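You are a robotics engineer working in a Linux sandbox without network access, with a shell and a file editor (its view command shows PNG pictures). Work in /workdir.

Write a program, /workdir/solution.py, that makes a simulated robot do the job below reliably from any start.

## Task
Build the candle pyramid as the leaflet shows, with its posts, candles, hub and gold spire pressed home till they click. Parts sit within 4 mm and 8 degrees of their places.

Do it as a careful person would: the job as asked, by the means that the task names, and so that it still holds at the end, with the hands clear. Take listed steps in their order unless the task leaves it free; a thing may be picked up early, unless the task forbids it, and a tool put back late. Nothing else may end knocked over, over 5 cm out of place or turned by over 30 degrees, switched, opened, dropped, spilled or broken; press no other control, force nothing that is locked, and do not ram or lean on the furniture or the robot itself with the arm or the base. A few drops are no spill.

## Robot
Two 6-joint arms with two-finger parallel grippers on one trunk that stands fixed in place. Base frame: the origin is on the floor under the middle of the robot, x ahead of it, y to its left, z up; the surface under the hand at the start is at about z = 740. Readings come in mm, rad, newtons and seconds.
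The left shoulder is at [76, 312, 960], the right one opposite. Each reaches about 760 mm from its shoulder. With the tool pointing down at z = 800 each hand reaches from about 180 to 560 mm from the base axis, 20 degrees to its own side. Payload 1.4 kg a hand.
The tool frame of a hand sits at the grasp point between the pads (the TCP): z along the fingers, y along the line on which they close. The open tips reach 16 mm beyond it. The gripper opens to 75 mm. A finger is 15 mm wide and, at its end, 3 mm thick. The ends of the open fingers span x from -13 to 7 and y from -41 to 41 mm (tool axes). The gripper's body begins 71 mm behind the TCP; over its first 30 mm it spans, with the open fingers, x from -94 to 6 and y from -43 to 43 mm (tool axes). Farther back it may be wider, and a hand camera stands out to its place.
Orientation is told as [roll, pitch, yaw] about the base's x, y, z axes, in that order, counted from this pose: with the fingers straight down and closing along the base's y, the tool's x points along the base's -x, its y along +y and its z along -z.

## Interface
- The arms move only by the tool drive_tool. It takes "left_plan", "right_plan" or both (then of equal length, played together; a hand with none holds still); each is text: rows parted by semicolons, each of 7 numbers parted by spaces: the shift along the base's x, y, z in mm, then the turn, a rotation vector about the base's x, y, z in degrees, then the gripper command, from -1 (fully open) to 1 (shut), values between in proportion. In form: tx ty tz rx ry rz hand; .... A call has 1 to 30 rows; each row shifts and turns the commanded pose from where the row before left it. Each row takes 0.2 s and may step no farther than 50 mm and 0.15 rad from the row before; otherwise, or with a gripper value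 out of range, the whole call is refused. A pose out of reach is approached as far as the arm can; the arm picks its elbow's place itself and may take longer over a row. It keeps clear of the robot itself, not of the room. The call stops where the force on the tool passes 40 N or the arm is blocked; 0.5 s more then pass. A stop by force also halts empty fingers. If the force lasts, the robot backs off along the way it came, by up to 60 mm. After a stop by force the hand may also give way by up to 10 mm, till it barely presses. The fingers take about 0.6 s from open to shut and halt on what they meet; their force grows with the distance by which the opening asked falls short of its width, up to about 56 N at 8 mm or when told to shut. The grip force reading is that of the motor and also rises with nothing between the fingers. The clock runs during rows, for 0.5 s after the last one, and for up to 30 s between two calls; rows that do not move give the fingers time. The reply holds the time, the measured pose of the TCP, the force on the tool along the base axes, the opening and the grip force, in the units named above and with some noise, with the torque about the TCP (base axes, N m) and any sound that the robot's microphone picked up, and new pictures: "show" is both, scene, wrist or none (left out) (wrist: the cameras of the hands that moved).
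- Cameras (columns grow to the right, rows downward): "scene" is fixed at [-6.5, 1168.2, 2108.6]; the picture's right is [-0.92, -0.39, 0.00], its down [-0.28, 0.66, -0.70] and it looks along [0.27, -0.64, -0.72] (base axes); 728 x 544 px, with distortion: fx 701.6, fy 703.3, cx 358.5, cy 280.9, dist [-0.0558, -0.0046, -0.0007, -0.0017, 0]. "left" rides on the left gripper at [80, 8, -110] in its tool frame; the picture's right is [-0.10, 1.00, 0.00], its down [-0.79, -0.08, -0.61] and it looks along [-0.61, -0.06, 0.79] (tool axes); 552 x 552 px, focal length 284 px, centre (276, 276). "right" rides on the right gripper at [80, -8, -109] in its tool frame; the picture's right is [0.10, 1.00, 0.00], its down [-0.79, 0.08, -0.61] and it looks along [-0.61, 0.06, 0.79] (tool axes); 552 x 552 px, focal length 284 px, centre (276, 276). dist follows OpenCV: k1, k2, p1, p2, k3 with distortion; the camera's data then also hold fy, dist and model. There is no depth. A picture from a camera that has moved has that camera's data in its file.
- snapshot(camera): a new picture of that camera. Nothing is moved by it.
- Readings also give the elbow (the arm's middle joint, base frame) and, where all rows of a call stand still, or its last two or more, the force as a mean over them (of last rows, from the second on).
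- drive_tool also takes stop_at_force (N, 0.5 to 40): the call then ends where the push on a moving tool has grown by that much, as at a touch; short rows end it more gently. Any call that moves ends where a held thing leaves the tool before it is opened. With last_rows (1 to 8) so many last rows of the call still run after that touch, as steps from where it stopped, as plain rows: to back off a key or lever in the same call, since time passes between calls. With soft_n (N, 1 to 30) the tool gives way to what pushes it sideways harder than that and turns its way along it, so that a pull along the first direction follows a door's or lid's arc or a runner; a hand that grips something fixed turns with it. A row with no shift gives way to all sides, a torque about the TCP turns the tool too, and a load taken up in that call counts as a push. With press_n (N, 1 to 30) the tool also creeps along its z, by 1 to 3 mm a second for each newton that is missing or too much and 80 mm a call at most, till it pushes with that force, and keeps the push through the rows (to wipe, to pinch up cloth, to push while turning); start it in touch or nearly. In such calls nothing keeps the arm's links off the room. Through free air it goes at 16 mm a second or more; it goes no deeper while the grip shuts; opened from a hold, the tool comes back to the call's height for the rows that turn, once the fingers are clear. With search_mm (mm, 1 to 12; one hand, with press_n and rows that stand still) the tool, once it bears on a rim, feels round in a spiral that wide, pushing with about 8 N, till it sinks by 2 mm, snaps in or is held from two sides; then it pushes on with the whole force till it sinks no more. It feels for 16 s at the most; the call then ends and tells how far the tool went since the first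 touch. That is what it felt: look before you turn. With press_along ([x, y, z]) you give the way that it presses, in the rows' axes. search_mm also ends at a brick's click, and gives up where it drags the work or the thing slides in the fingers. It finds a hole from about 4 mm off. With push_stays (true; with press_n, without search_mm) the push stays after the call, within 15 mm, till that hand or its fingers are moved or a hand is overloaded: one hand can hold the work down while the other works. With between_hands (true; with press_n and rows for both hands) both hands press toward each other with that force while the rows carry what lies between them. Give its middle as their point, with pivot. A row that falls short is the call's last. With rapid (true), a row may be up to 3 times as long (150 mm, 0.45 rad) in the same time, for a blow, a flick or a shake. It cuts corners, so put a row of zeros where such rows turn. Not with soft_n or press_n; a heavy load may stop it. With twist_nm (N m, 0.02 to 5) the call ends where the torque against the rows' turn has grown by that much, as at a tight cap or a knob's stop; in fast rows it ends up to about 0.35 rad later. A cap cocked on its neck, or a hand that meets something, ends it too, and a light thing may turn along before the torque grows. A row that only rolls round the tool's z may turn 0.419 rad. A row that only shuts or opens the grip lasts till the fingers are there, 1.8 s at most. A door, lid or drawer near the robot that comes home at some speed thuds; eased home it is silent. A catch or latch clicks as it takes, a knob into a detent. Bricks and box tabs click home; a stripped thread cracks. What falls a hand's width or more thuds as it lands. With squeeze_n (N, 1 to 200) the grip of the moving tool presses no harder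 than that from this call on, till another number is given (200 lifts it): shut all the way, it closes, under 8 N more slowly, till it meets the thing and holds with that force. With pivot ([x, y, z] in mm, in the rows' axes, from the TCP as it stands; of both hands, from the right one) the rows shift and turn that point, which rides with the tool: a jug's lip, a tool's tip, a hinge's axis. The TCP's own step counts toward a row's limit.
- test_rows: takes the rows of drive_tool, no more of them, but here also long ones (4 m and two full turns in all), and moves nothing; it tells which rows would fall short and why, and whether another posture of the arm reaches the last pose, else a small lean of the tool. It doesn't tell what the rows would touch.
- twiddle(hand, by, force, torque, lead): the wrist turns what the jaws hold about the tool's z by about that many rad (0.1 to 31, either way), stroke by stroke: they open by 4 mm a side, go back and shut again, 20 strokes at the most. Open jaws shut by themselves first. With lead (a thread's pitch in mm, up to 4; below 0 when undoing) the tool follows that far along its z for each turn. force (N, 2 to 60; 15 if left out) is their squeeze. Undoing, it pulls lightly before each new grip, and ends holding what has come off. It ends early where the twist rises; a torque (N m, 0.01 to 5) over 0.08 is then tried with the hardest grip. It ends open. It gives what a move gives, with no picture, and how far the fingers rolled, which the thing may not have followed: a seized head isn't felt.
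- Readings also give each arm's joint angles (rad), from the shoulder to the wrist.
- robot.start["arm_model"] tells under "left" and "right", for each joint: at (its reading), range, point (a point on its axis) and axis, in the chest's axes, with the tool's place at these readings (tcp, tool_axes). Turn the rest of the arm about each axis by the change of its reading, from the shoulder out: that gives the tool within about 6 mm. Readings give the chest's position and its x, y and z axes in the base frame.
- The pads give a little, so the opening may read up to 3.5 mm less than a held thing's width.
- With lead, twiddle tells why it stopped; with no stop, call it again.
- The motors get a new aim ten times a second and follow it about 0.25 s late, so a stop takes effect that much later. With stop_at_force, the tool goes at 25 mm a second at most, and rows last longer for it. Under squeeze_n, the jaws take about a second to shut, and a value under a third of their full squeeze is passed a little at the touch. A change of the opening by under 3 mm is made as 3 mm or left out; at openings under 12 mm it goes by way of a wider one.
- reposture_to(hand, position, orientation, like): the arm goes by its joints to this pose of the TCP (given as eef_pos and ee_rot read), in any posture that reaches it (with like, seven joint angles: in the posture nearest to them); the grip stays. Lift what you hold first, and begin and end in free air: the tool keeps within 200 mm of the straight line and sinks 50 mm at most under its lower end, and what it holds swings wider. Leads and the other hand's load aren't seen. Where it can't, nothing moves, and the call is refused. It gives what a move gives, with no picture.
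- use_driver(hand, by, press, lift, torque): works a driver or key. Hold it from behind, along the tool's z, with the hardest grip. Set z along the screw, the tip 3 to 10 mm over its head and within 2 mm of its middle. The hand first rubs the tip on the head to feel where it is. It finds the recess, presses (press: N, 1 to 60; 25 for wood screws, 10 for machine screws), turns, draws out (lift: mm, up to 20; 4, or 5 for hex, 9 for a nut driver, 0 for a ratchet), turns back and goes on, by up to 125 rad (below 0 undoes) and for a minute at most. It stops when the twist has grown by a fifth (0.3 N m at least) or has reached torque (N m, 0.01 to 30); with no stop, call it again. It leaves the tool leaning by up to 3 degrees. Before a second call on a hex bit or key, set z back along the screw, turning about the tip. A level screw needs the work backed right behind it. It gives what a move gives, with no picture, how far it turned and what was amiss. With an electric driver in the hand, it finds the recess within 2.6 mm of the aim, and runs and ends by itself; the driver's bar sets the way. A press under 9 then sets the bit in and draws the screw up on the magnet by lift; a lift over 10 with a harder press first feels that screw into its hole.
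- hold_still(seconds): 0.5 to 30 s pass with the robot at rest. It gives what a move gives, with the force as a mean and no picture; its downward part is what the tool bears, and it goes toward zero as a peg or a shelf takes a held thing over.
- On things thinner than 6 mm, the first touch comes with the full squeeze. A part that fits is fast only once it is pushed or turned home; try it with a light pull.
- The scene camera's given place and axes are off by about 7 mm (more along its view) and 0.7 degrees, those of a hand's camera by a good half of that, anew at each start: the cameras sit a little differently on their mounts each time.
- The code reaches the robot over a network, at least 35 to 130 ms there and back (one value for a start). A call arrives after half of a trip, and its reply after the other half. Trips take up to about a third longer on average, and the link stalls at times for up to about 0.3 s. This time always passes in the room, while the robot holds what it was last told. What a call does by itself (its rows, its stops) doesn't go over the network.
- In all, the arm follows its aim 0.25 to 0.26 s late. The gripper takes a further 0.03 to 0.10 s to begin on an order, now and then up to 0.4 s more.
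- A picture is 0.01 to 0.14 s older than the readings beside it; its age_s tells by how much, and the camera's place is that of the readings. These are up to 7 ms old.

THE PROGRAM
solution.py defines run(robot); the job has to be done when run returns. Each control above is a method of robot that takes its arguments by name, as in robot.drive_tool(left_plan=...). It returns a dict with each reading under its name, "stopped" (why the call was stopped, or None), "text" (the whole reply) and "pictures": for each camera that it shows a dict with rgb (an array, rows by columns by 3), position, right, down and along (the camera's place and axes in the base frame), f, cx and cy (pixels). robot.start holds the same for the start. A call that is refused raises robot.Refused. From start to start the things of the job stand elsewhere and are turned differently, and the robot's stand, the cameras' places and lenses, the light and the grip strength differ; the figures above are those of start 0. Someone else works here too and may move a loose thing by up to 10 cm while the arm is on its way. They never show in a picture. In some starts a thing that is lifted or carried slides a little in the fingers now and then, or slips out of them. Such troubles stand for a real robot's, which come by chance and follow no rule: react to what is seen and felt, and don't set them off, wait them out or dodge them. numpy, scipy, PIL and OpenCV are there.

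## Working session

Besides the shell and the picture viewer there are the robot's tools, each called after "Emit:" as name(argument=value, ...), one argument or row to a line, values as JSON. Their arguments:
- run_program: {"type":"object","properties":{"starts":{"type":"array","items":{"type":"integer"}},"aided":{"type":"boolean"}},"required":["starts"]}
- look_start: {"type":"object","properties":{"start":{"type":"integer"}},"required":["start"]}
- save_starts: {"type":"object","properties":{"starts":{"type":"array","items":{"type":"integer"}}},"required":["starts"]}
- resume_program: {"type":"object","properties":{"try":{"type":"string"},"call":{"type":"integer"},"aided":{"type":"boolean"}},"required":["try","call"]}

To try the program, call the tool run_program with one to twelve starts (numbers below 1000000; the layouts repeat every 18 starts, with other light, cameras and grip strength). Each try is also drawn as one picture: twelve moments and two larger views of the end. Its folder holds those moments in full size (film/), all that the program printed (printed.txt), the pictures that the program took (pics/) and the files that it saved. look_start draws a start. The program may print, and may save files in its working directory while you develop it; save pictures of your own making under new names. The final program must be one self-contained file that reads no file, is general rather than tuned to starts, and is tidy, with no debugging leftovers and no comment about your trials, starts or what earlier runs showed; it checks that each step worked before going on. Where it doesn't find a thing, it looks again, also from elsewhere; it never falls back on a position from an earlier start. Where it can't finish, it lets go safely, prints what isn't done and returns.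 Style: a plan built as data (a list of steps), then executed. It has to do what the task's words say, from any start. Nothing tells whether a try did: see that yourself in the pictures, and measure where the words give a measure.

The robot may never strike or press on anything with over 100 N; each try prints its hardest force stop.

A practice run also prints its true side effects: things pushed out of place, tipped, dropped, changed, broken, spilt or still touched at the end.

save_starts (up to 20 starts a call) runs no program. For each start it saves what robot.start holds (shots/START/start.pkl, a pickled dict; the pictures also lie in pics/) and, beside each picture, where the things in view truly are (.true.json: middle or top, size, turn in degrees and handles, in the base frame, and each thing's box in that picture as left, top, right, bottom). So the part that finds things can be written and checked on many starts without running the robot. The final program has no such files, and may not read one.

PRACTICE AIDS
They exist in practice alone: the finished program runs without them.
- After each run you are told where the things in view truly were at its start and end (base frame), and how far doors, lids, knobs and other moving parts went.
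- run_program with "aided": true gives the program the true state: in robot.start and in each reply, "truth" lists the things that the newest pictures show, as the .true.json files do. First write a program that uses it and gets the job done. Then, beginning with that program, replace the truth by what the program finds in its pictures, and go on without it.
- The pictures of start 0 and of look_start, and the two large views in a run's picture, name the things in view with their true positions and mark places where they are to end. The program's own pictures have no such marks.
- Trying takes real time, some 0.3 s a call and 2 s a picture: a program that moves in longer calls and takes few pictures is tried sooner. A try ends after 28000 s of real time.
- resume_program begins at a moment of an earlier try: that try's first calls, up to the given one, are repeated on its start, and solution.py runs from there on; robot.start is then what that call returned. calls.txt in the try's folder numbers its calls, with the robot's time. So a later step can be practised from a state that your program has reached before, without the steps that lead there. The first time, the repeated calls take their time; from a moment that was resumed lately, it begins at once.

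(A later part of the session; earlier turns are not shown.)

```bash
cd /workdir && cat src/00_head.py src/1*.py
```

```text
"""Builds the candle pyramid of the leaflet with two arms.

Every part is a small solid model that is fitted to the edges in the hand cameras' pictures. One
Kalman filter holds the places of all parts and the errors of both arms. The job is the list PLAN:
each step finds its part, picks it, sets it in its seat and checks that it sits.
Lengths are in mm, angles in rad unless a name says otherwise, poses are 4 x 4 matrices.
"""
from contextlib import suppress
from functools import cache

import cv2
import numpy as np
from scipy.linalg import block_diag
from scipy.spatial import ConvexHull, cKDTree

TABLE = 740.0
UP = np.array([0.0, 0.0, 1.0])
DEG = np.pi / 180
HANDS = ("left", "right")
OTHER_HAND = {"left": "right", "right": "left"}


# ---------------------------------------------------------------- poses

def turn(vector):
    return cv2.Rodrigues(np.asarray(vector, float))[0]


def turn_vector(R):
    skew = np.array([R[2, 1] - R[1, 2], R[0, 2] - R[2, 0], R[1, 0] - R[0, 1]]) / 2
    sine, cosine = np.linalg.norm(skew), (np.trace(R) - 1) / 2
    if sine < 1e-6:
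        return skew if cosine > 0 else cv2.Rodrigues(np.array(R))[0].ravel()
    return skew * np.arctan2(sine, cosine) / sine


def pose(position=(0, 0, 0), R=None):
    T = np.eye(4)
    T[:3, 3] = position
    if R is not None:
        T[:3, :3] = R
    return T


def at(x, y, z, yaw=0.0):
    return pose((x, y, z), turn(UP * yaw))


def inverse(T):
    return pose(-T[:3, :3].T @ T[:3, 3], T[:3, :3].T)


def carry(T, points):
    return np.asarray(points, float) @ T[:3, :3].T + T[:3, 3]


def shifted(T, shift):
    return pose(T[:3, 3] + shift, T[:3, :3])


def nudge(six):
    """The pose of a small shift (first three) and turn (last three)."""
    return pose(six[:3], turn(six[3:]))


def gap_between(A, B):
    """Shift and turn from pose A to pose B, in the base frame's axes."""
    return np.r_[B[:3, 3] - A[:3, 3], turn_vector(B[:3, :3] @ A[:3, :3].T)]


def moved(T, six):
    return pose(T[:3, 3] + six[:3], turn(six[3:]) @ T[:3, :3])


def adjoint(T):
    """Takes a small shift and turn, told in the frame T, to the frame that T is told in."""
    R = T[:3, :3]
    return np.block([[R, np.cross(T[:3, 3], R.T).T], [np.zeros((3, 3)), R]])


def tool_at(position, pitch, yaw=0.0, roll=0.0):
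    """A tool pose; with no pitch the fingers point down, with a negative one forward."""
    return pose(position, turn(UP * yaw) @ turn((0, pitch, 0)) @ turn((roll, 0, 0)) @ np.diag([-1.0, 1.0, -1.0]))


def bearing(way):
    return np.arctan2(way[1], way[0])


def heading(T):
    return bearing(T[:2, 0])


def wrap(angle, period=2 * np.pi):
    return (angle + period / 2) % period - period / 2


def ring(radius, count, first=0.0):
    angles = first + 2 * np.pi * np.arange(count) / count
    return radius * np.c_[np.cos(angles), np.sin(angles)]


def unit(vectors):
    return vectors / np.maximum(np.linalg.norm(vectors, axis=-1, keepdims=True), 1e-9)


# ---------------------------------------------------------------- solid models

ROOM, CLOTH, WALNUT, CHERRY, MAPLE, BRASS, RED, GREEN, WHITE, HOLE, STEEL, GRIPPER = range(12)
FACES = 26


class Solid:
    """Convex pieces that rays are cast at, with points along the edges that may show in a picture."""

    def __init__(self):
        self.planes, self.corners, self.materials = [], [], []
        self.points, self.tangents, self.cones, self.skin = [], [], [], []

    def piece(self, material, corners):
        corners = np.asarray(corners, float)
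        hull = ConvexHull(corners)
        planes = np.unique(hull.equations.round(5), axis=0)
        self.skin += list(corners[hull.simplices])
        self.planes.append(planes[np.arange(FACES) % len(planes)])
        low, high = corners.min(0), corners.max(0)
        self.corners.append([np.where([k & 1, k & 2, k & 4], high, low) for k in range(8)])
        self.materials.append(material)
        return self

    def line(self, a, b):
        a, b = np.asarray(a, float), np.asarray(b, float)
        length = np.linalg.norm(b - a)
        count = int(max(2, round(length / (2.5 if length < 40 else 5))))
        self.points += [a + (b - a) * (k + 0.5) / count for k in range(count)]
        self.tangents += [(b - a) / length] * count

    def slab(self, material, bottom, top):
        """A convex body between two like outlines."""
        self.piece(material, np.vstack([bottom, top]))
        for k in range(len(bottom)):
            self.line(bottom[k - 1], bottom[k])
            self.line(top[k - 1], top[k])
            if np.linalg.norm(np.subtract(top[k], bottom[k])) > 4:
                self.line(bottom[k], top[k])
        return self

    def prism(self, material, outline, low, high, place=np.eye(4)):
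        bottom, top = (carry(place, np.c_[outline, [z] * len(outline)]) for z in (low, high))
        return self.slab(material, bottom, top)

    def block(self, material, x, y, z, place=np.eye(4)):
        outline = [(x[0], y[0]), (x[1], y[0]), (x[1], y[1]), (x[0], y[1])]
        return self.prism(material, outline, z[0], z[1], place)

    def lathe(self, material, profile, centre=(0, 0)):
        """A turned body; the profile lists (height, radius) from below."""
        middle = np.r_[centre, 0.0]
        for (z0, r0), (z1, r1) in zip(profile, profile[1:]):
            if z1 <= z0:
                continue
            sides = 24 if max(r0, r1) > 14 else 12
            rims = [np.c_[ring(r * (1 + 3.3 / sides ** 2), sides), [z] * sides] for z, r in ((z0, r0), (z1, r1))]
            self.piece(material, np.vstack(rims) + middle)
            count = int(max(1, round((z1 - z0) / 2.5)))
            if z1 - z0 > 1.4:
                self.cones += [(*centre, z0 + (z1 - z0) * s, r0 + (r1 - r0) * s, (r1 - r0) / (z1 - z0))
                               for s in (np.arange(count) + 0.5) / count]
        for z, r in profile:
            around = ring(1.0, int(np.clip(2.4 * r, 10, 64)))
            self.points += list(middle + np.c_[r * around, [z] * len(around)])
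            self.tangents += list(np.c_[-around[:, 1], around[:, 0], 0 * around[:, 0]])
        return self

    def hole(self, radius, height, centre=(0, 0)):
        return self.lathe(HOLE, [(height - 0.1, radius), (height + 0.05, radius)], centre)

    def done(self, grain=3.0):
        """Packs the lists, and covers the surface with points about a grain apart."""
        for name in ("planes", "corners", "materials", "points", "tangents", "cones"):
            setattr(self, name, np.array(getattr(self, name)))
        skin = []
        for a, b, c in self.skin:
            count = int(max(np.linalg.norm([b - a, c - b, a - c], axis=1)) / grain * 1.5) + 1
            high, low = np.tril_indices(count + 1)
            skin.append(a + np.outer(high / count, b - a) + np.outer(low / count, c - b))
        skin = np.vstack(skin)
        self.skin = skin[np.unique((skin // grain) @ (1, 1e3, 1e6), return_index=True)[1]]
        return self

    def edges(self, eye):
        """Points and directions of the sharp edges and of the outlines as seen from the eye."""
        if not len(self.cones):
            return self.points, self.tangents
        x, y, z, r, slope = self.cones.T
        toward = np.arctan2(eye[1] - y, eye[0] - x)
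        cosine = (r + slope * (eye[2] - z)) / np.hypot(eye[0] - x, eye[1] - y)
        points, tangents = [self.points], [self.tangents]
        for side in (1, -1):
            angle = toward + side * np.arccos(np.clip(cosine, -1, 1))
            c, s, shows = np.cos(angle), np.sin(angle), np.abs(cosine) < 1
            points.append(np.c_[x + r * c, y + r * s, z][shows])
            tangents.append(unit(np.c_[slope * c, slope * s, np.ones_like(c)])[shows])
        return np.vstack(points), np.vstack(tangents)



# For each material: weight, mean and spread of its usual (redness, yellowness, brightness) in light and shade.
COLOURS = {
    ROOM: [(0.6, (0.04, 0.02, -0.3), (0.08, 0.08, 0.6)), (0.4, (0.25, 0.27, -0.2), (0.25, 0.25, 0.6))],
    CLOTH: [(0.9, (0.0, 0.0, -0.05), (0.03, 0.035, 0.27)), (0.12, (0.2, 0.2, -0.2), (0.35, 0.35, 0.7))],
    WALNUT: [(0.5, (0.31, 0.22, -0.35), (0.05, 0.06, 0.2)), (0.45, (0.37, 0.29, -0.8), (0.06, 0.07, 0.45)),
             (0.08, (0.13, 0.07, 0.0), (0.07, 0.06, 0.35))],
    CHERRY: [(0.6, (0.44, 0.38, -0.25), (0.05, 0.07, 0.2)), (0.4, (0.52, 0.5, -0.9), (0.07, 0.09, 0.35))],
    MAPLE: [(0.5, (0.16, 0.28, 0.19), (0.05, 0.06, 0.18)), (0.45, (0.28, 0.39, -0.35), (0.06, 0.07, 0.27)),
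            (0.05, (0.08, 0.12, 0.45), (0.05, 0.06, 0.15))],
    BRASS: [(0.55, (0.35, 0.81, -0.4), (0.1, 0.2, 0.38)), (0.45, (0.59, 1.44, -1.2), (0.11, 0.26, 0.35))],
    RED: [(0.5, (0.85, 0.09, -0.6), (0.24, 0.06, 0.4)), (0.5, (1.23, 0.17, -1.04), (0.1, 0.08, 0.26))],
    GREEN: [(1.0, (-0.42, 0.48, -0.89), (0.08, 0.09, 0.27))],
    WHITE: [(0.75, (0.07, 0.05, 0.39), (0.03, 0.04, 0.15)), (0.25, (0.09, 0.1, -0.2), (0.04, 0.05, 0.3))],
    HOLE: [(0.7, (0.4, 0.3, -1.75), (0.18, 0.18, 0.45)), (0.3, (1.38, 0.12, -2.0), (0.25, 0.1, 0.35))],
    STEEL: [(0.5, (0.12, 0.08, -0.2), (0.08, 0.08, 0.45)), (0.5, (0.37, 0.35, -0.86), (0.08, 0.13, 0.25))],
    GRIPPER: [(0.65, (0.09, 0.06, -1.04), (0.05, 0.05, 0.28)), (0.35, (0.06, 0.03, -0.4), (0.04, 0.05, 0.5))],
}
```

```bash
cd /workdir && cat src/20_shapes.py src/30_view.py
```

```text
# ---------------------------------------------------------------- the kit

BASE_TOP, WASHER_TOP, DISC_TOP, POST_TOP, SHAFT_TOP, HUB_TOP = 19.6, 22.8, 7.6, 126.2, 149.7, 23.6
HOLES, CUPS, PEGS = ring(66.2, 3), ring(88.0, 3, 60 * DEG), ring(31.0, 3, 60 * DEG)
SLOT = 20.0


def base_solid():
    solid = Solid().prism(WALNUT, ring(115, 6), 0, BASE_TOP)
    for hole, cup in zip(HOLES, CUPS):
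        solid.hole(4.1, BASE_TOP, hole)
        solid.lathe(BRASS, [(BASE_TOP, 16.3), (21.2, 16.3), (21.2, 10.3), (32.5, 10.3)], cup)
    return solid.lathe(BRASS, [(BASE_TOP, 8), (WASHER_TOP, 8)]).lathe(STEEL, [(WASHER_TOP, 2.5), (62, 2.5), (64, 1)])


def turntable_solid():
    solid = Solid().lathe(WHITE, [(0, 46), (DISC_TOP, 46)])
    for peg in PEGS:
        solid.lathe(MAPLE, [(DISC_TOP, 2.3), (13.7, 2.3), (14.7, 1.3)], peg)
    return solid.lathe(MAPLE, [(DISC_TOP, 8.9), (51.5, 8.9), (57.8, 6.1), (SHAFT_TOP, 6.1), (SHAFT_TOP, 3.9),
                               (161, 3.9), (162, 2.9)])


def crown_solid():
    solid = Solid()
    outline = [(0, 0), (11.7, -20.2), (69.7, -11.7), (78.2, -5.4), (78.2, 5.4), (69.7, 11.7), (11.7, 20.2)]
    for k, hole in enumerate(HOLES):
        solid.prism(WALNUT, outline, 0, 10, at(0, 0, 0, k * 120 * DEG)).hole(3.8, 10, hole)
    return solid.hole(7.4, 10)


def hub_solid():
    solid = Solid().lathe(RED, [(0, 28.6), (HUB_TOP, 28.6)]).lathe(MAPLE, [(HUB_TOP, 2.9), (31, 2.9), (32, 1.9)])
    for k in range(6):
        solid.block(HOLE, (SLOT - 5.2, SLOT + 5.2), (-2.7, 2.7), (HUB_TOP - 0.1, HUB_TOP + 0.05), at(0, 0, 0, k * 60 * DEG))
    return solid


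def vane_solid():
    blade = [(16, -6.5), (73.4, -21.1), (84.8, -12.2), (84.8, 12.2), (73.4, 21.1), (16, 6.5)]
    solid = Solid().block(MAPLE, (-5, 16), (-5, 5), (0, 15.6)).block(MAPLE, (-5, 5), (-2.25, 2.25), (-16.5, 0))
    return solid.prism(MAPLE, blade, -1, 1, pose((0, 0, 10.2), turn((35 * DEG, 0, 0))))


def finger_solid(side):
    """A finger, by its cross sections: place along the tool, far and near edge, inner and outer face."""
    sections = [(16, -3.7, 6.5, 0, 2.8), (4, -14.8, 6.5, 0, 4.9), (-12, -29.2, 7, 0.8, 7.5), (-32, -46.7, 7, 1.9, 16),
                (-48, -52, 6.5, 1.5, 20), (-60, -94, 7, 2, 24), (-68, -94, 7, 2, 24)]
    rims = [np.array([(far, inner, z), (near, inner, z), (near, outer, z),
                      (far, inner + max(2, (outer - inner) * (0.6 if z > -50 else 1)), z)]) * (1, side, 1)
            for z, far, near, inner, outer in sections]
    solid = Solid()
    for k, pair in enumerate(zip(rims, rims[1:])):
        solid.slab(GRIPPER, *pair) if k < 3 else solid.piece(GRIPPER, np.vstack(pair))
    return solid


FINGERS = [finger_solid(side).done(4) for side in (1, -1)]
PALM = Solid().block(GRIPPER, (-80, 7), (-43, 43), (-88, -62)).lathe(GRIPPER, [(-260, 36), (-88, 30)], (-44, 0)).done(9)
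CAMERA = Solid().block(GRIPPER, (66, 108), (-24, 24), (-142, -98)).block(GRIPPER, (0, 70), (-14, 14), (-142, -112)).done(8)


class Kind:
    """A kind of thing.

    period: the turn about its axis after which it looks the same (0: any turn)
    holds: where the fingertips may lie on it, as (forward, height), the best first
    width: across the fingers; headings: from how many sides it can be gripped
    rims: at which heights over its seat it may catch on its way down; play: how far aside it still goes in
    click: whether it is pressed home; gentle: whether a drag on its seat would lever the posts out
    """

    def __init__(self, name, solid, period=0.0, holds=(), width=0.0, headings=36, rims=(0.0,), play=0.9, click=False, gentle=False):
        self.name, self.solid, self.period = name, solid.done(), period * DEG
        self.holds, self.width, self.headings = holds, width, headings
        self.rims, self.play, self.click, self.gentle = rims, play, click, gentle
        self.foot = UP * self.solid.skin[:, 2].min()


BASE = Kind("base", base_solid(), 120)
POST_RACK = Kind("post rack", Solid().block(CHERRY, (-51.9, 51.9), (-80, 80), (0, 17.9)), 360)
VANE_RACK = Kind("vane rack", Solid().block(CHERRY, (-22.1, 46.3), (-137.7, 137.7), (0, 22.9)), 360)
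TURNTABLE = Kind("turntable", turntable_solid(), 120, [(0, 85), (0, 100), (0, 120)], 12, rims=[42])
FIR = Kind("fir", Solid().lathe(MAPLE, [(0, 10.1), (9.8, 10.1)]).lathe(
    GREEN, [(9.8, 11.9), (22.8, 7.1), (22.8, 10.1), (35.8, 5), (35.8, 7.7), (54, 0.6)]), 0, [(0, 4.5)], 24, rims=[7])
TOADSTOOL = Kind("toadstool", Solid().lathe(MAPLE, [(0, 10.1), (9.6, 10.1)]).lathe(WHITE, [(9.6, 7), (27.6, 5.6)]).lathe(
    RED, [(27.6, 12.5), (32.6, 11.3), (37.7, 7.8), (41, 1)]), 0, [(0, 17)], 25, rims=[7])
POST = Kind("post", Solid().lathe(MAPLE, [
    (-9, 2.9), (-8, 3.9), (0, 3.9), (0, 9), (16.7, 9), (23.3, 6.2), (49, 7.6), (99, 6.1), (108.7, 7.4), (POST_TOP, 7.4),
    (POST_TOP, 3), (136, 3), (137, 2)]), 0, [(0, 55), (0, 72), (0, 102)], 15, rims=[9], click=True)
CANDLE = Kind("candle", Solid().lathe(RED, [(0, 6.8), (63.7, 6.8), (70, 3)]).lathe(STEEL, [(70, 0.7), (78, 0.7)]), 0, [(0, 32), (0, 44)], 13.6,
              rims=[11], click=True)
CROWN = Kind("crown plate", crown_solid(), 120, [(24, 2.5), (42, 2.5)], 34.5, 3, rims=[26, 10], gentle=True)
HUB = Kind("hub", hub_solid(), 60, [(0, 5)], 57, rims=[12], click=True, gentle=True)
VANE = Kind("vane", vane_solid(), 360, [(6, 3.5)], 10, 1, rims=[16.5], play=0.55, gentle=True)
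SPIRE = Kind("spire", Solid().lathe(BRASS, [
    (0, 7.6), (10.4, 7.6), (15, 4.4), (22, 7.6), (27.7, 7.9), (32.2, 5.2), (34.6, 2.9), (48.7, 1)]), 0, [(0, 19)], 15.6,
    rims=[8], click=True, gentle=True)

# Where the open fingers can straddle a seated vane to turn the rotor, and how far from the axis they touch it.
STRADDLES = {Kind("vane", vane_solid(), 360, [(6, 6)], 10, 1): 34, Kind("vane", vane_solid(), 360, [(-68, -5)], 35, 1): 93}

DROOP = pose(R=turn((0, 2.5 * DEG, 0)))     # of a vane in its slot
RACKS = {POST_RACK: [(POST, at(30, y, 17.9)) for y in (-55, 0, 55)] + [(CANDLE, at(-30, y, 6)) for y in (-55, 0, 55)],
         VANE_RACK: [(VANE, at(-3.9, 46 * k - 115, 24.2) @ DROOP) for k in range(6)]}
LOOSE = [BASE, VANE_RACK, POST_RACK, CROWN, TURNTABLE, HUB, FIR, FIR, TOADSTOOL, SPIRE]

# ---------------------------------------------------------------- pictures

def colour_space(rgb, cloth):
    """Redness, yellowness and brightness, each as a logarithm and relative to the table cloth."""
    r, g, b = np.moveaxis(np.log((rgb + 10.0) / (cloth + 10.0), dtype=np.float32), -1, 0)
    return np.stack([r - g, g - b, (r + 2 * g + b) / 4], -1)


def likeness(colours, material):
    """The density of these colours on things of that material."""
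    total = 0.0
    for weight, mean, width in COLOURS[material]:
        z = (colours - np.float32(mean)) / np.float32(width)
        total = total + float(weight / np.prod(width) / 14) * (1 + np.einsum("...i,...i", z, z) / 6) ** -4.5
    return total


class View:
    """A picture and the lens that took it. The camera's pose is passed in, as it is refined."""

    def __init__(self, picture):
        self.rgb = picture["rgb"].astype(np.float32)
        self.focal = np.array([picture["f"], picture.get("fy", picture["f"])])
        self.centre = np.array([picture["cx"], picture["cy"]]) - 0.5
        self.bend = picture.get("dist", (0.0, 0.0))[:2]
        self.size = np.array(self.rgb.shape[1::-1])
        u, _, vt = np.linalg.svd(np.c_[picture["right"], picture["down"], picture["along"]])
        self.pose = pose(picture["position"], u @ vt)
        self.cloth = np.array([135.0, 145.0, 150.0], np.float32)
        self.layout = []

    def project(self, points):
        local = (points - self.pose[:3, 3]) @ self.pose[:3, :3]
        flat = local[..., :2] / np.maximum(local[..., 2:], 1.0)
        if self.bend[0]:
            r2 = np.minimum((flat ** 2).sum(-1, keepdims=True), 1.5)
            flat = flat * (1 + self.bend[0] * r2 + self.bend[1] * r2 ** 2)
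        return flat * self.focal + self.centre, local[..., 2]

    def inside(self, pixels, margin=2):
        return ((pixels > margin) & (pixels < self.size - 1 - margin)).all(-1)

    def rays(self, pixels):
        flat = (pixels - self.centre) / self.focal
        return np.c_[flat, np.ones(len(flat))] @ self.pose[:3, :3].T

    def sample(self, pixels):
        pixels = pixels.astype(np.float32)
        return cv2.remap(self.rgb, pixels[..., 0], pixels[..., 1], cv2.INTER_CUBIC, borderMode=cv2.BORDER_REPLICATE).clip(0)

    def arrange(self, solids):
        """Notes where each piece of these (solid, pose) pairs falls in the picture."""
        self.layout = []
        for solid, T in solids:
            pixels, depth = self.project(carry(T, solid.corners))
            low, high = pixels.min(1), pixels.max(1)
            shows = (depth.max(1) > 5) & (high > 0).all(1) & (low < self.size).all(1)
            if shows.any():
                eye = carry(inverse(T), self.pose[:3, 3])
                planes = solid.planes[shows]
                heights = planes[..., :3] @ eye + planes[..., 3]
                normals = planes[..., :3] @ T[:3, :3].T
                self.layout.append((low[shows], high[shows], normals, heights, solid.materials[shows]))
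        self.layout = [np.concatenate(column).astype(np.float32) for column in zip(*self.layout)]

    def cast(self, pixels):
        """Depth and material of what the model shows at these pixels."""
        rays, eye = self.rays(pixels), self.pose[:3, 3]
        depth = np.where(rays[:, 2] < -1e-3, (TABLE - eye[2]) / np.minimum(rays[:, 2], -1e-3), 1e5)
        spot = eye + rays * depth[:, None]
        on_cloth = (np.abs(spot[:, 0] - 480) < 190) & (np.abs(spot[:, 1]) < 560)
        material = np.where(on_cloth, CLOTH, ROOM)
        if self.layout:
            low, high, normals, heights, materials = self.layout
            u, v = pixels[:, :1], pixels[:, 1:]
            ray, piece = np.nonzero((u > low[:, 0]) & (u < high[:, 0]) & (v > low[:, 1]) & (v < high[:, 1]))
            slope = np.einsum("nkj,nj->nk", normals[piece], rays[ray].astype(np.float32))
            crossing = -heights[piece] / np.where(np.abs(slope) < 1e-7, 1e-7, slope)
            enter = np.where(slope <= -1e-7, crossing, 0).max(1)
            leave = np.where(slope > -1e-7, crossing, np.inf).min(1)
            hits = np.flatnonzero((enter < leave) & (enter < depth[ray]))
            hits = hits[np.argsort(-enter[hits])]
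            depth[ray[hits]], material[ray[hits]] = enter[hits], materials[piece[hits]]
        return depth, material

    def balance(self):
        """Takes the cloth's colour from where the model shows bare table."""
        grid = np.mgrid[8:self.size[0] - 8:14, 8:self.size[1] - 8:14].reshape(2, -1).T
        colours = self.rgb[grid[:, 1], grid[:, 0]][self.cast(grid.astype(float))[1] == CLOTH]
        colours = colours[(colours[:, 2] > 0.92 * colours[:, 0]) & (colours[:, 1] > 70) & (colours[:, 2] < 235)]
        if len(colours) > 20:
            self.cloth = np.median(colours, 0)

    def outline(self, solid, T):
        """The solid's visible edge points, their pixels and normals, and the materials on both sides."""
        points, tangents = solid.edges(carry(inverse(T), self.pose[:3, 3]))
        points, tangents = carry(T, points), tangents @ T[:3, :3].T
        pixels, depth = self.project(points)
        along = self.project(points + tangents)[0] - pixels
        keep = self.inside(pixels, 4) & (depth > 20) & (np.linalg.norm(along, axis=1) * depth > 0.2 * self.focal[0])
        keep = np.flatnonzero(keep)
        keep = keep[np.unique((pixels[keep] // 2.5) @ (1, 1000), return_index=True)[1]]
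        points, pixels, depth, normals = points[keep], pixels[keep], depth[keep], unit(along[keep])[:, ::-1] * (1, -1)
        near, material = self.cast(np.vstack([pixels + k * normals for k in (-0.6, 0.6, -2.2, 2.2)]))
        near, material = near.reshape(4, -1), material.reshape(4, -1)
        nearest = np.minimum(near[0], near[1])
        keep = (np.abs(nearest - depth) < 2.5 + 0.012 * depth) & (material[0] != material[1])
        keep &= (material[0] == material[2]) & (material[1] == material[3])
        return points[keep], pixels[keep], normals[keep], material[:2, keep].T

    def edge_scores(self, pixels, normals, materials, reach):
        """How much each spot along each normal, in half pixels, looks like the expected edge."""
        offsets = np.arange(-reach - 3, reach + 3.1, 0.5)
        line = pixels[:, None] + offsets[:, None] * normals[:, None]
        aside = 0.7 * normals[:, None, ::-1] * (1, -1)
        rgb = (self.sample(line + aside) + self.sample(line - aside)) / 2
        colours = colour_space(rgb, self.cloth)
        like = np.empty((2,) + colours.shape[:2], np.float32)
        for side in (0, 1):
            for material in np.unique(materials[:, side]):
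                rows = materials[:, side] == material
                like[side, rows] = likeness(colours[rows], material)
        share = like / (like.sum(0) + 0.01)
        count = len(offsets) - 12
        before = sum(share[0, :, k:k + count] for k in (0, 1, 2, 3)) / 4
        after = sum(share[1, :, k:k + count] for k in (9, 10, 11, 12)) / 4
        step = np.linalg.norm(rgb[:, 2:] - rgb[:, :-2], axis=-1)
        left, middle, right = (step[:, k:k + count] for k in (4, 5, 6))
        crest = (middle >= left) & (middle > right)
        exact = offsets[6:-6] + 0.25 * (right - left) / np.maximum(2 * middle - left - right, 1e-3) * crest
        return exact, crest * before * after * middle / (middle + 10)

    def edge_jacobian(self, points, normals):
        """Pixels that each edge point goes along its normal for a mm along each base axis."""
        local = (points - self.pose[:3, 3]) @ self.pose[:3, :3]
        scaled = normals * self.focal / local[:, 2:]
        return np.c_[scaled, -(scaled * local[:, :2]).sum(1) / local[:, 2]] @ self.pose[:3, :3].T


def pick_edges(offsets, scores, expected, spread):
    """For each line the likeliest edge near the expected offset, and how far to trust it."""
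    odds = scores / (1 + ((offsets - expected[:, None]) / spread[:, None]) ** 2 / 3) ** 2
    best = odds.argmax(1)
    rows = np.arange(len(best))
    return offsets[rows, best], odds[rows, best] / (odds.sum(1) + 0.08)
```

```bash
cd /workdir && cat src/40_arm.py src/50_world.py
```

```text
# ---------------------------------------------------------------- arms

JOINTS = [0, 1, 3, 4, 5, 6]
UPRIGHT = np.array([0, 0, 90, 0, 90, 0]) * DEG
STIFFNESS = np.array([80, 80, 80, 14, 10, 10]) * 1e3            # N mm per rad
TRAIL = np.array([[4, 17, 13, 8, 9, 8], [-4, -12, -10, -13, -9, -8]]) * 1e-3   # reading less command, going down and up
OPENING = 75.0
DRIFT = np.repeat([0.8, 0.2 * DEG], 3)
ARM_ERRORS = np.concatenate([DRIFT, [0.012] * 6, [0.06] * 3, [7] * 3, [0.01] * 3, [0.002] * 6])


class Arm:
    """An arm's kinematics and readings, and how far its tool truly lies from where it is read.

    That error is a sum of: a drift, joint offsets, turns of the tool about the wrist's axes,
    a shift and a turn in the base frame, and the play in each joint.
    """

    def __init__(self, name, start):
        model, chest = start["arm_model"][name], np.array(start["chest position"])
        self.name = name
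        self.zero, self.limits = np.array(model["at"])[JOINTS], np.array(model["range"])[JOINTS]
        self.pivots, self.axes = np.array(model["point"])[JOINTS] + chest, unit(np.array(model["axis"])[JOINTS])
        u, _, vt = np.linalg.svd(np.array(model["tool_axes"]).T)
        self.zero_tool = pose(model["tcp"] + chest, u @ vt)
        tool, jacobian, (foot, shoulder, elbow, wrist, swivel, roll) = self.forward(UPRIGHT)
        self.signs = np.sign(jacobian[3:].sum(0))
        self.foot, self.shoulder = foot[:2], complex(shoulder[0] - foot[0], shoulder[2])
        self.upper, self.fore = complex(*(elbow - shoulder)[::2]), complex(*(wrist - elbow)[::2])
        self.link = swivel[0] - wrist[0]
        self.hand = carry(inverse(tool), (swivel[0], roll[1], roll[2]))
        self.errors, self.states = np.zeros(len(ARM_ERRORS)), None
        self.play, self.trail = np.zeros(6), TRAIL.copy()
        self.opening, self.load = OPENING, None
        self.read = self.angles = None
        self.take(start)
        self.command = self.angles - self.trail.mean(0)

    def forward(self, angles):
        """The tool's pose, its Jacobian and the joints' places."""
        T, pivots, axes = np.eye(4), [], []
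        for pivot, axis, angle in zip(self.pivots, self.axes, angles - self.zero):
            pivots.append(carry(T, pivot))
            axes.append(T[:3, :3] @ axis)
            R = turn(axis * angle)
            T = T @ pose(pivot - R @ pivot, R)
        T = T @ self.zero_tool
        return T, np.vstack([np.cross(axes, T[:3, 3] - pivots).T, np.transpose(axes)]), pivots

    def solve(self, T):
        """Joint angles for one or many tool poses; the elbow is straight where they are too far."""
        x, z = T[..., :3, 0], T[..., :3, 2]
        centre = T[..., :3, 3] + T[..., :3, :3] @ self.hand
        out = centre[..., 0] - self.foot[0] + 1j * (centre[..., 1] - self.foot[1])
        along, side = ((v[..., 0] + 1j * v[..., 1]) / out * abs(out) for v in (z, x))
        link = along.real + 1j * z[..., 2]
        link = link / np.maximum(abs(link), 1e-9)
        reach = abs(out) + 1j * centre[..., 2] - self.link * link - self.shoulder
        a, b = abs(self.upper), abs(self.fore)
        bend = np.arccos(np.clip((abs(reach) ** 2 - a * a - b * b) / (2 * a * b), -1, 1))
        upper = np.angle(reach) - np.angle(a + b * np.exp(-1j * bend))
        shoulder = np.angle(self.upper) - upper
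        elbow = np.angle(self.fore) - (upper - bend) - shoulder
        swivel = np.arcsin(np.clip(along.imag, -1, 1))
        level = (side.real + 1j * x[..., 2]) / link
        roll = np.arctan2(side.imag * np.cos(swivel) - level.real * np.sin(swivel), -level.imag)
        wrist = wrap(-np.angle(link) - shoulder - elbow)
        return UPRIGHT + self.signs * np.stack([np.angle(out), shoulder, elbow, wrist, swivel, roll], -1)

    def slack(self, angles):
        """How far the nearest joint is from its stop, or the elbow from being too straight to steer."""
        stops = np.minimum(angles - self.limits[:, 0], self.limits[:, 1] - angles).min(-1)
        return np.minimum(stops, (angles[..., 2] - 0.75) / 2)

    def take(self, reply):
        """Notes the readings, and returns how far the joints have moved."""
        roll, pitch, yaw = reply[self.name + "_ee_rot"]
        self.read = tool_at(reply[self.name + "_eef_pos"], pitch, yaw, roll)
        self.gap = reply[self.name + "_finger_gap"]
        self.force = np.array(reply.get(self.name + "_mean force", reply[self.name + "_ft_force"]))
        angles = self.solve(self.read)
        change = angles - (angles if self.angles is None else self.angles)
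        self.angles, self.play = angles, np.clip(self.play + change * (abs(change) > 0.002) / 0.005, -1, 1)
        self.effects = self.error_effects(angles)
        return np.linalg.norm(change)

    def error_effects(self, angles):
        jacobian = self.forward(angles)[1]
        turns = np.vstack([np.zeros((3, 3)), jacobian[3:, 3:]])
        return np.hstack([np.eye(6), jacobian, turns, np.eye(6), jacobian * self.play])

    def pose(self):
        return moved(self.read, self.effects @ self.errors)

    def twist(self, size):
        H = np.zeros((6, size))
        H[:, self.states] = adjoint(pose(self.pose()[:3, 3])) @ self.effects
        return H

    def angles_for(self, T):
        """The joint readings at which the tool truly has this pose."""
        angles = self.solve(moved(T, -self.effects @ self.errors))
        for _ in range(2):
            angles = self.solve(moved(T, -self.error_effects(angles) @ self.errors))
        return angles

    def pose_at(self, angles):
        return moved(self.forward(angles)[0], self.error_effects(angles) @ self.errors)



# ---------------------------------------------------------------- what is known of the world

def spread(shift, tilt, height=None, spin=None):
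    """Standard deviations of a pose: mm sideways and in height, degrees of tilt and of spin."""
    return np.array([shift, shift, shift if height is None else height,
                     tilt * DEG, tilt * DEG, (tilt if spin is None else spin) * DEG])


JITTER = spread(0.15, 0.15)         # by how much one picture misjudges a part, however many edges it shows
EDGE_NOISE, SIZE_NOISE = 0.6, 0.7   # pixels: of one edge point, and of a part's apparent size


class Body:
    """A solid with a pose on its parent: an arm, another body, or the room."""

    def __init__(self, solid, parent=None, local=np.eye(4), kind=None):
        self.solid, self.parent, self.local, self.kind = solid, parent, local, kind
        self.states, self.seat, self.found = None, None, parent is not None

    def pose(self):
        return self.local if self.parent is None else self.parent.pose() @ self.local

    def chain(self):
        """This body and the bodies that it rests on."""
        return [self] + (self.parent.chain() if isinstance(self.parent, Body) else [])

    def twist(self, size):
        """The small motion of this body, about the base frame's origin, for each error in the filter."""
        H = np.zeros((6, size)) if self.parent is None else self.parent.twist(size)
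        if self.states is not None:
            T = self.pose()
            H[:, self.states] += adjoint(pose(T[:3, 3], T[:3, :3] @ self.local[:3, :3].T))
        return H


class World:
    """The places of all parts and the errors of the arms and their cameras, with their joint covariance."""

    def __init__(self, start):
        self.covariance = np.zeros((0, 0))
        self.arms = {name: Arm(name, start) for name in HANDS}
        self.bodies, self.kit = [], []
        self.clicks = 0     # how many click fits are home, by their sounds
        for name, arm in self.arms.items():
            arm.states = self.grow(ARM_ERRORS)
            arm.camera = self.add(Body(None, arm, inverse(arm.read) @ View(start["pictures"][name]).pose))
            self.loosen(arm.camera, spread(3.5, 0.4))
            arm.fingers = [Body(finger, arm) for finger in FINGERS]
            arm.palm = Body(PALM, arm)
        self.take(start)
        for kind in LOOSE:
            thing = self.add(Body(kind.solid, kind=kind))
            self.kit.append(thing)
            for member, local in RACKS.get(kind, ()):
                self.kit.append(self.add(Body(member.solid, thing, local, member)))
                self.loosen(self.kit[-1], spread(0.4, 1.5, 0.3))

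    @property
    def parts(self):
        return [body for body in self.kit if body.chain()[-1].found]

    def all(self, kind):
        return [body for body in self.kit if body.kind is kind]

    def family(self, body):
        return [other for other in self.kit if body in other.chain()]

    def grow(self, deviations):
        size = len(self.covariance)
        self.covariance = np.pad(self.covariance, (0, len(deviations)))
        self.covariance[size:, size:] = np.diag(np.square(deviations))
        return slice(size, len(self.covariance))

    def add(self, body):
        body.states = self.grow(np.zeros(6))
        self.bodies.append(body)
        return body

    def loosen(self, body, deviations, about=None):
        """Makes a body's pose less certain; it may turn about a point of its parent."""
        A = adjoint(pose((0, 0, 0) if about is None else about - body.local[:3, 3]))
        self.covariance[body.states, body.states] += A @ np.diag(deviations ** 2) @ A.T

    def put(self, body, parent, T, deviations, twist=None):
        """The body is now at about the pose T and rides on this parent.

        What was known of its place is forgotten, unless the twist tells with which errors it goes.
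        """
        size = len(self.covariance)
        body.parent, body.local, body.found = parent, T if parent is None else inverse(parent.pose()) @ T, True
        link = np.eye(size)
        link[body.states] = 0
        if twist is not None:
            frame = pose(T[:3, 3], T[:3, :3] @ body.local[:3, :3].T)
            link[body.states] = adjoint(inverse(frame)) @ (twist - (0 if parent is None else parent.twist(size)))
        self.covariance = link @ self.covariance @ link.T
        self.loosen(body, deviations)

    def lose(self, body):
        """Nothing is known of where this body is, but that it was last here."""
        self.put(body, None, body.pose(), np.zeros(6))
        body.found, body.seat = False, None

    def hand_over(self, body, parent, deviations):
        self.put(body, parent, body.pose(), deviations, body.twist(len(self.covariance)))

    def put_as_seen(self, body, T, view):
        """Puts a body on the table where a picture shows it, and so with that camera's errors."""
        ray, follow = T[:3, 3] - view.pose[:3, 3], np.diag([1.0, 1, 1, 0, 0, 1])
        follow[:3, :3] -= np.outer(ray, UP) / ray[2]
        twist = adjoint(pose(T[:3, 3])) @ follow @ adjoint(pose(-T[:3, 3])) @ view.arm.camera.twist(len(self.covariance))
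        lies = T[2, 2] < 0.9
        self.put(body, None, T, spread(5, 4 if lies else 0.05, 1 if lies else 0.05, 6), twist)

    def listen(self, reply):
        heard = reply["text"].partition("heard")[2]
        self.clicks += heard.count("snap") + heard.count("click") - heard.count("pop")

    def take(self, reply):
        for arm in self.arms.values():
            way = arm.take(reply)
            if way > 0.003:
                drift, keep = slice(arm.states.start, arm.states.start + 6), np.exp(-0.02 - way / 0.6)
                arm.errors[:6] *= keep
                self.covariance[drift] *= keep
                self.covariance[:, drift] *= keep
                self.covariance[drift, drift] += np.diag(DRIFT ** 2) * (1 - keep ** 2) * (1 if arm.angles[2] > 0.9 else 25)
            for side, finger in zip((1, -1), arm.fingers):
                finger.local = at(0, side * arm.gap / 2, 0)

    def save(self):
        places = [(body.parent, body.local, body.found) for body in self.bodies]
        return self.covariance.copy(), [arm.errors.copy() for arm in self.arms.values()], places

    def restore(self, saved):
        self.covariance = saved[0].copy()
        for arm, errors in zip(self.arms.values(), saved[1]):
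            arm.errors = errors.copy()
        for body, place in zip(self.bodies, saved[2]):
            body.parent, body.local, body.found = place

    def correct(self, change):
        for arm in self.arms.values():
            arm.errors = arm.errors + change[arm.states]
        for body in self.bodies:
            if change[body.states].any():
                body.local = moved(body.local, change[body.states])

    def arrange(self, view):
        grippers = [body for arm in self.arms.values() for body in arm.fingers + [arm.palm]]
        view.pose = view.arm.camera.pose()
        view.arrange([(body.solid, body.pose()) for body in self.parts + grippers])

    def fit(self, view, bodies):
        """Refines everything by the edges of these bodies in the picture. Returns how well each one matches."""
        size = len(self.covariance)
        total, quality, doubt = np.zeros(size), {}, None
        for narrowing in (1, 0.35, 0.1, 0):
            self.arrange(view)
            view.balance()
            camera = view.arm.camera.twist(size)
            seen, H, lines, jitter = [], [], [], []
            for body in bodies:
                T = body.pose()
                points, pixels, normals, materials = view.outline(body.solid, T)
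                if len(points) >= 10:
                    slope = view.edge_jacobian(points, normals)
                    seen.append(body)
                    H.append(adjoint(pose(-T[:3, 3])) @ (body.twist(size) - camera))
                    lines.append((np.c_[slope, np.cross(points - T[:3, 3], slope)], pixels, normals, materials))
                    ray = np.r_[points.mean(0) - view.pose[:3, 3], 0, 0, 0] * SIZE_NOISE / np.linalg.norm(pixels.std(0))
                    jitter.append(np.diag(JITTER ** 2) + np.outer(ray, ray))
            if not seen:
                return {}
            H = np.vstack(H)
            doubt = H @ self.covariance @ H.T + block_diag(*jitter)
            blocks = [slice(6 * k, 6 * k + 6) for k in range(len(seen))]
            edges = []
            for block, (J, pixels, normals, materials) in zip(blocks, lines):
                blur = np.clip(narrowing * np.sqrt(np.einsum("ni,ij,nj", J, doubt[block, block], J) / len(J)), 0.8, 22)
                edges.append((J, blur, *view.edge_scores(pixels, normals, materials, round(2.5 * blur) + 3 + round(4 * narrowing))))
            shift = np.zeros(len(H))
            for cooling in np.geomspace(1.5, 0.25, 6):
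                information, pull = np.zeros_like(doubt), np.zeros(len(H))
                for body, block, (J, blur, offsets, scores) in zip(seen, blocks, edges):
                    width = max(cooling * (blur + 2 * narrowing), EDGE_NOISE)
                    found, trust = pick_edges(offsets, scores, J @ shift[block], np.full(len(J), width))
                    weighted = J.T * trust / width ** 2 / max(1, len(J) / 40) ** 0.5
                    information[block, block], pull[block] = weighted @ J, weighted @ found
                    quality[body] = trust.mean(), len(J)
                gain = np.linalg.inv(np.eye(len(H)) + information @ doubt)
                step = gain @ (pull + information @ H @ total)
                shift = doubt @ step - H @ total
            change = self.covariance @ H.T @ step - total
            self.correct(change)
            total += change
        spill = self.covariance @ H.T
        self.covariance -= spill @ gain @ information @ spill.T
        self.covariance = (self.covariance + self.covariance.T) / 2
        self.arrange(view)
        return {body: quality[body] for body in seen}
```

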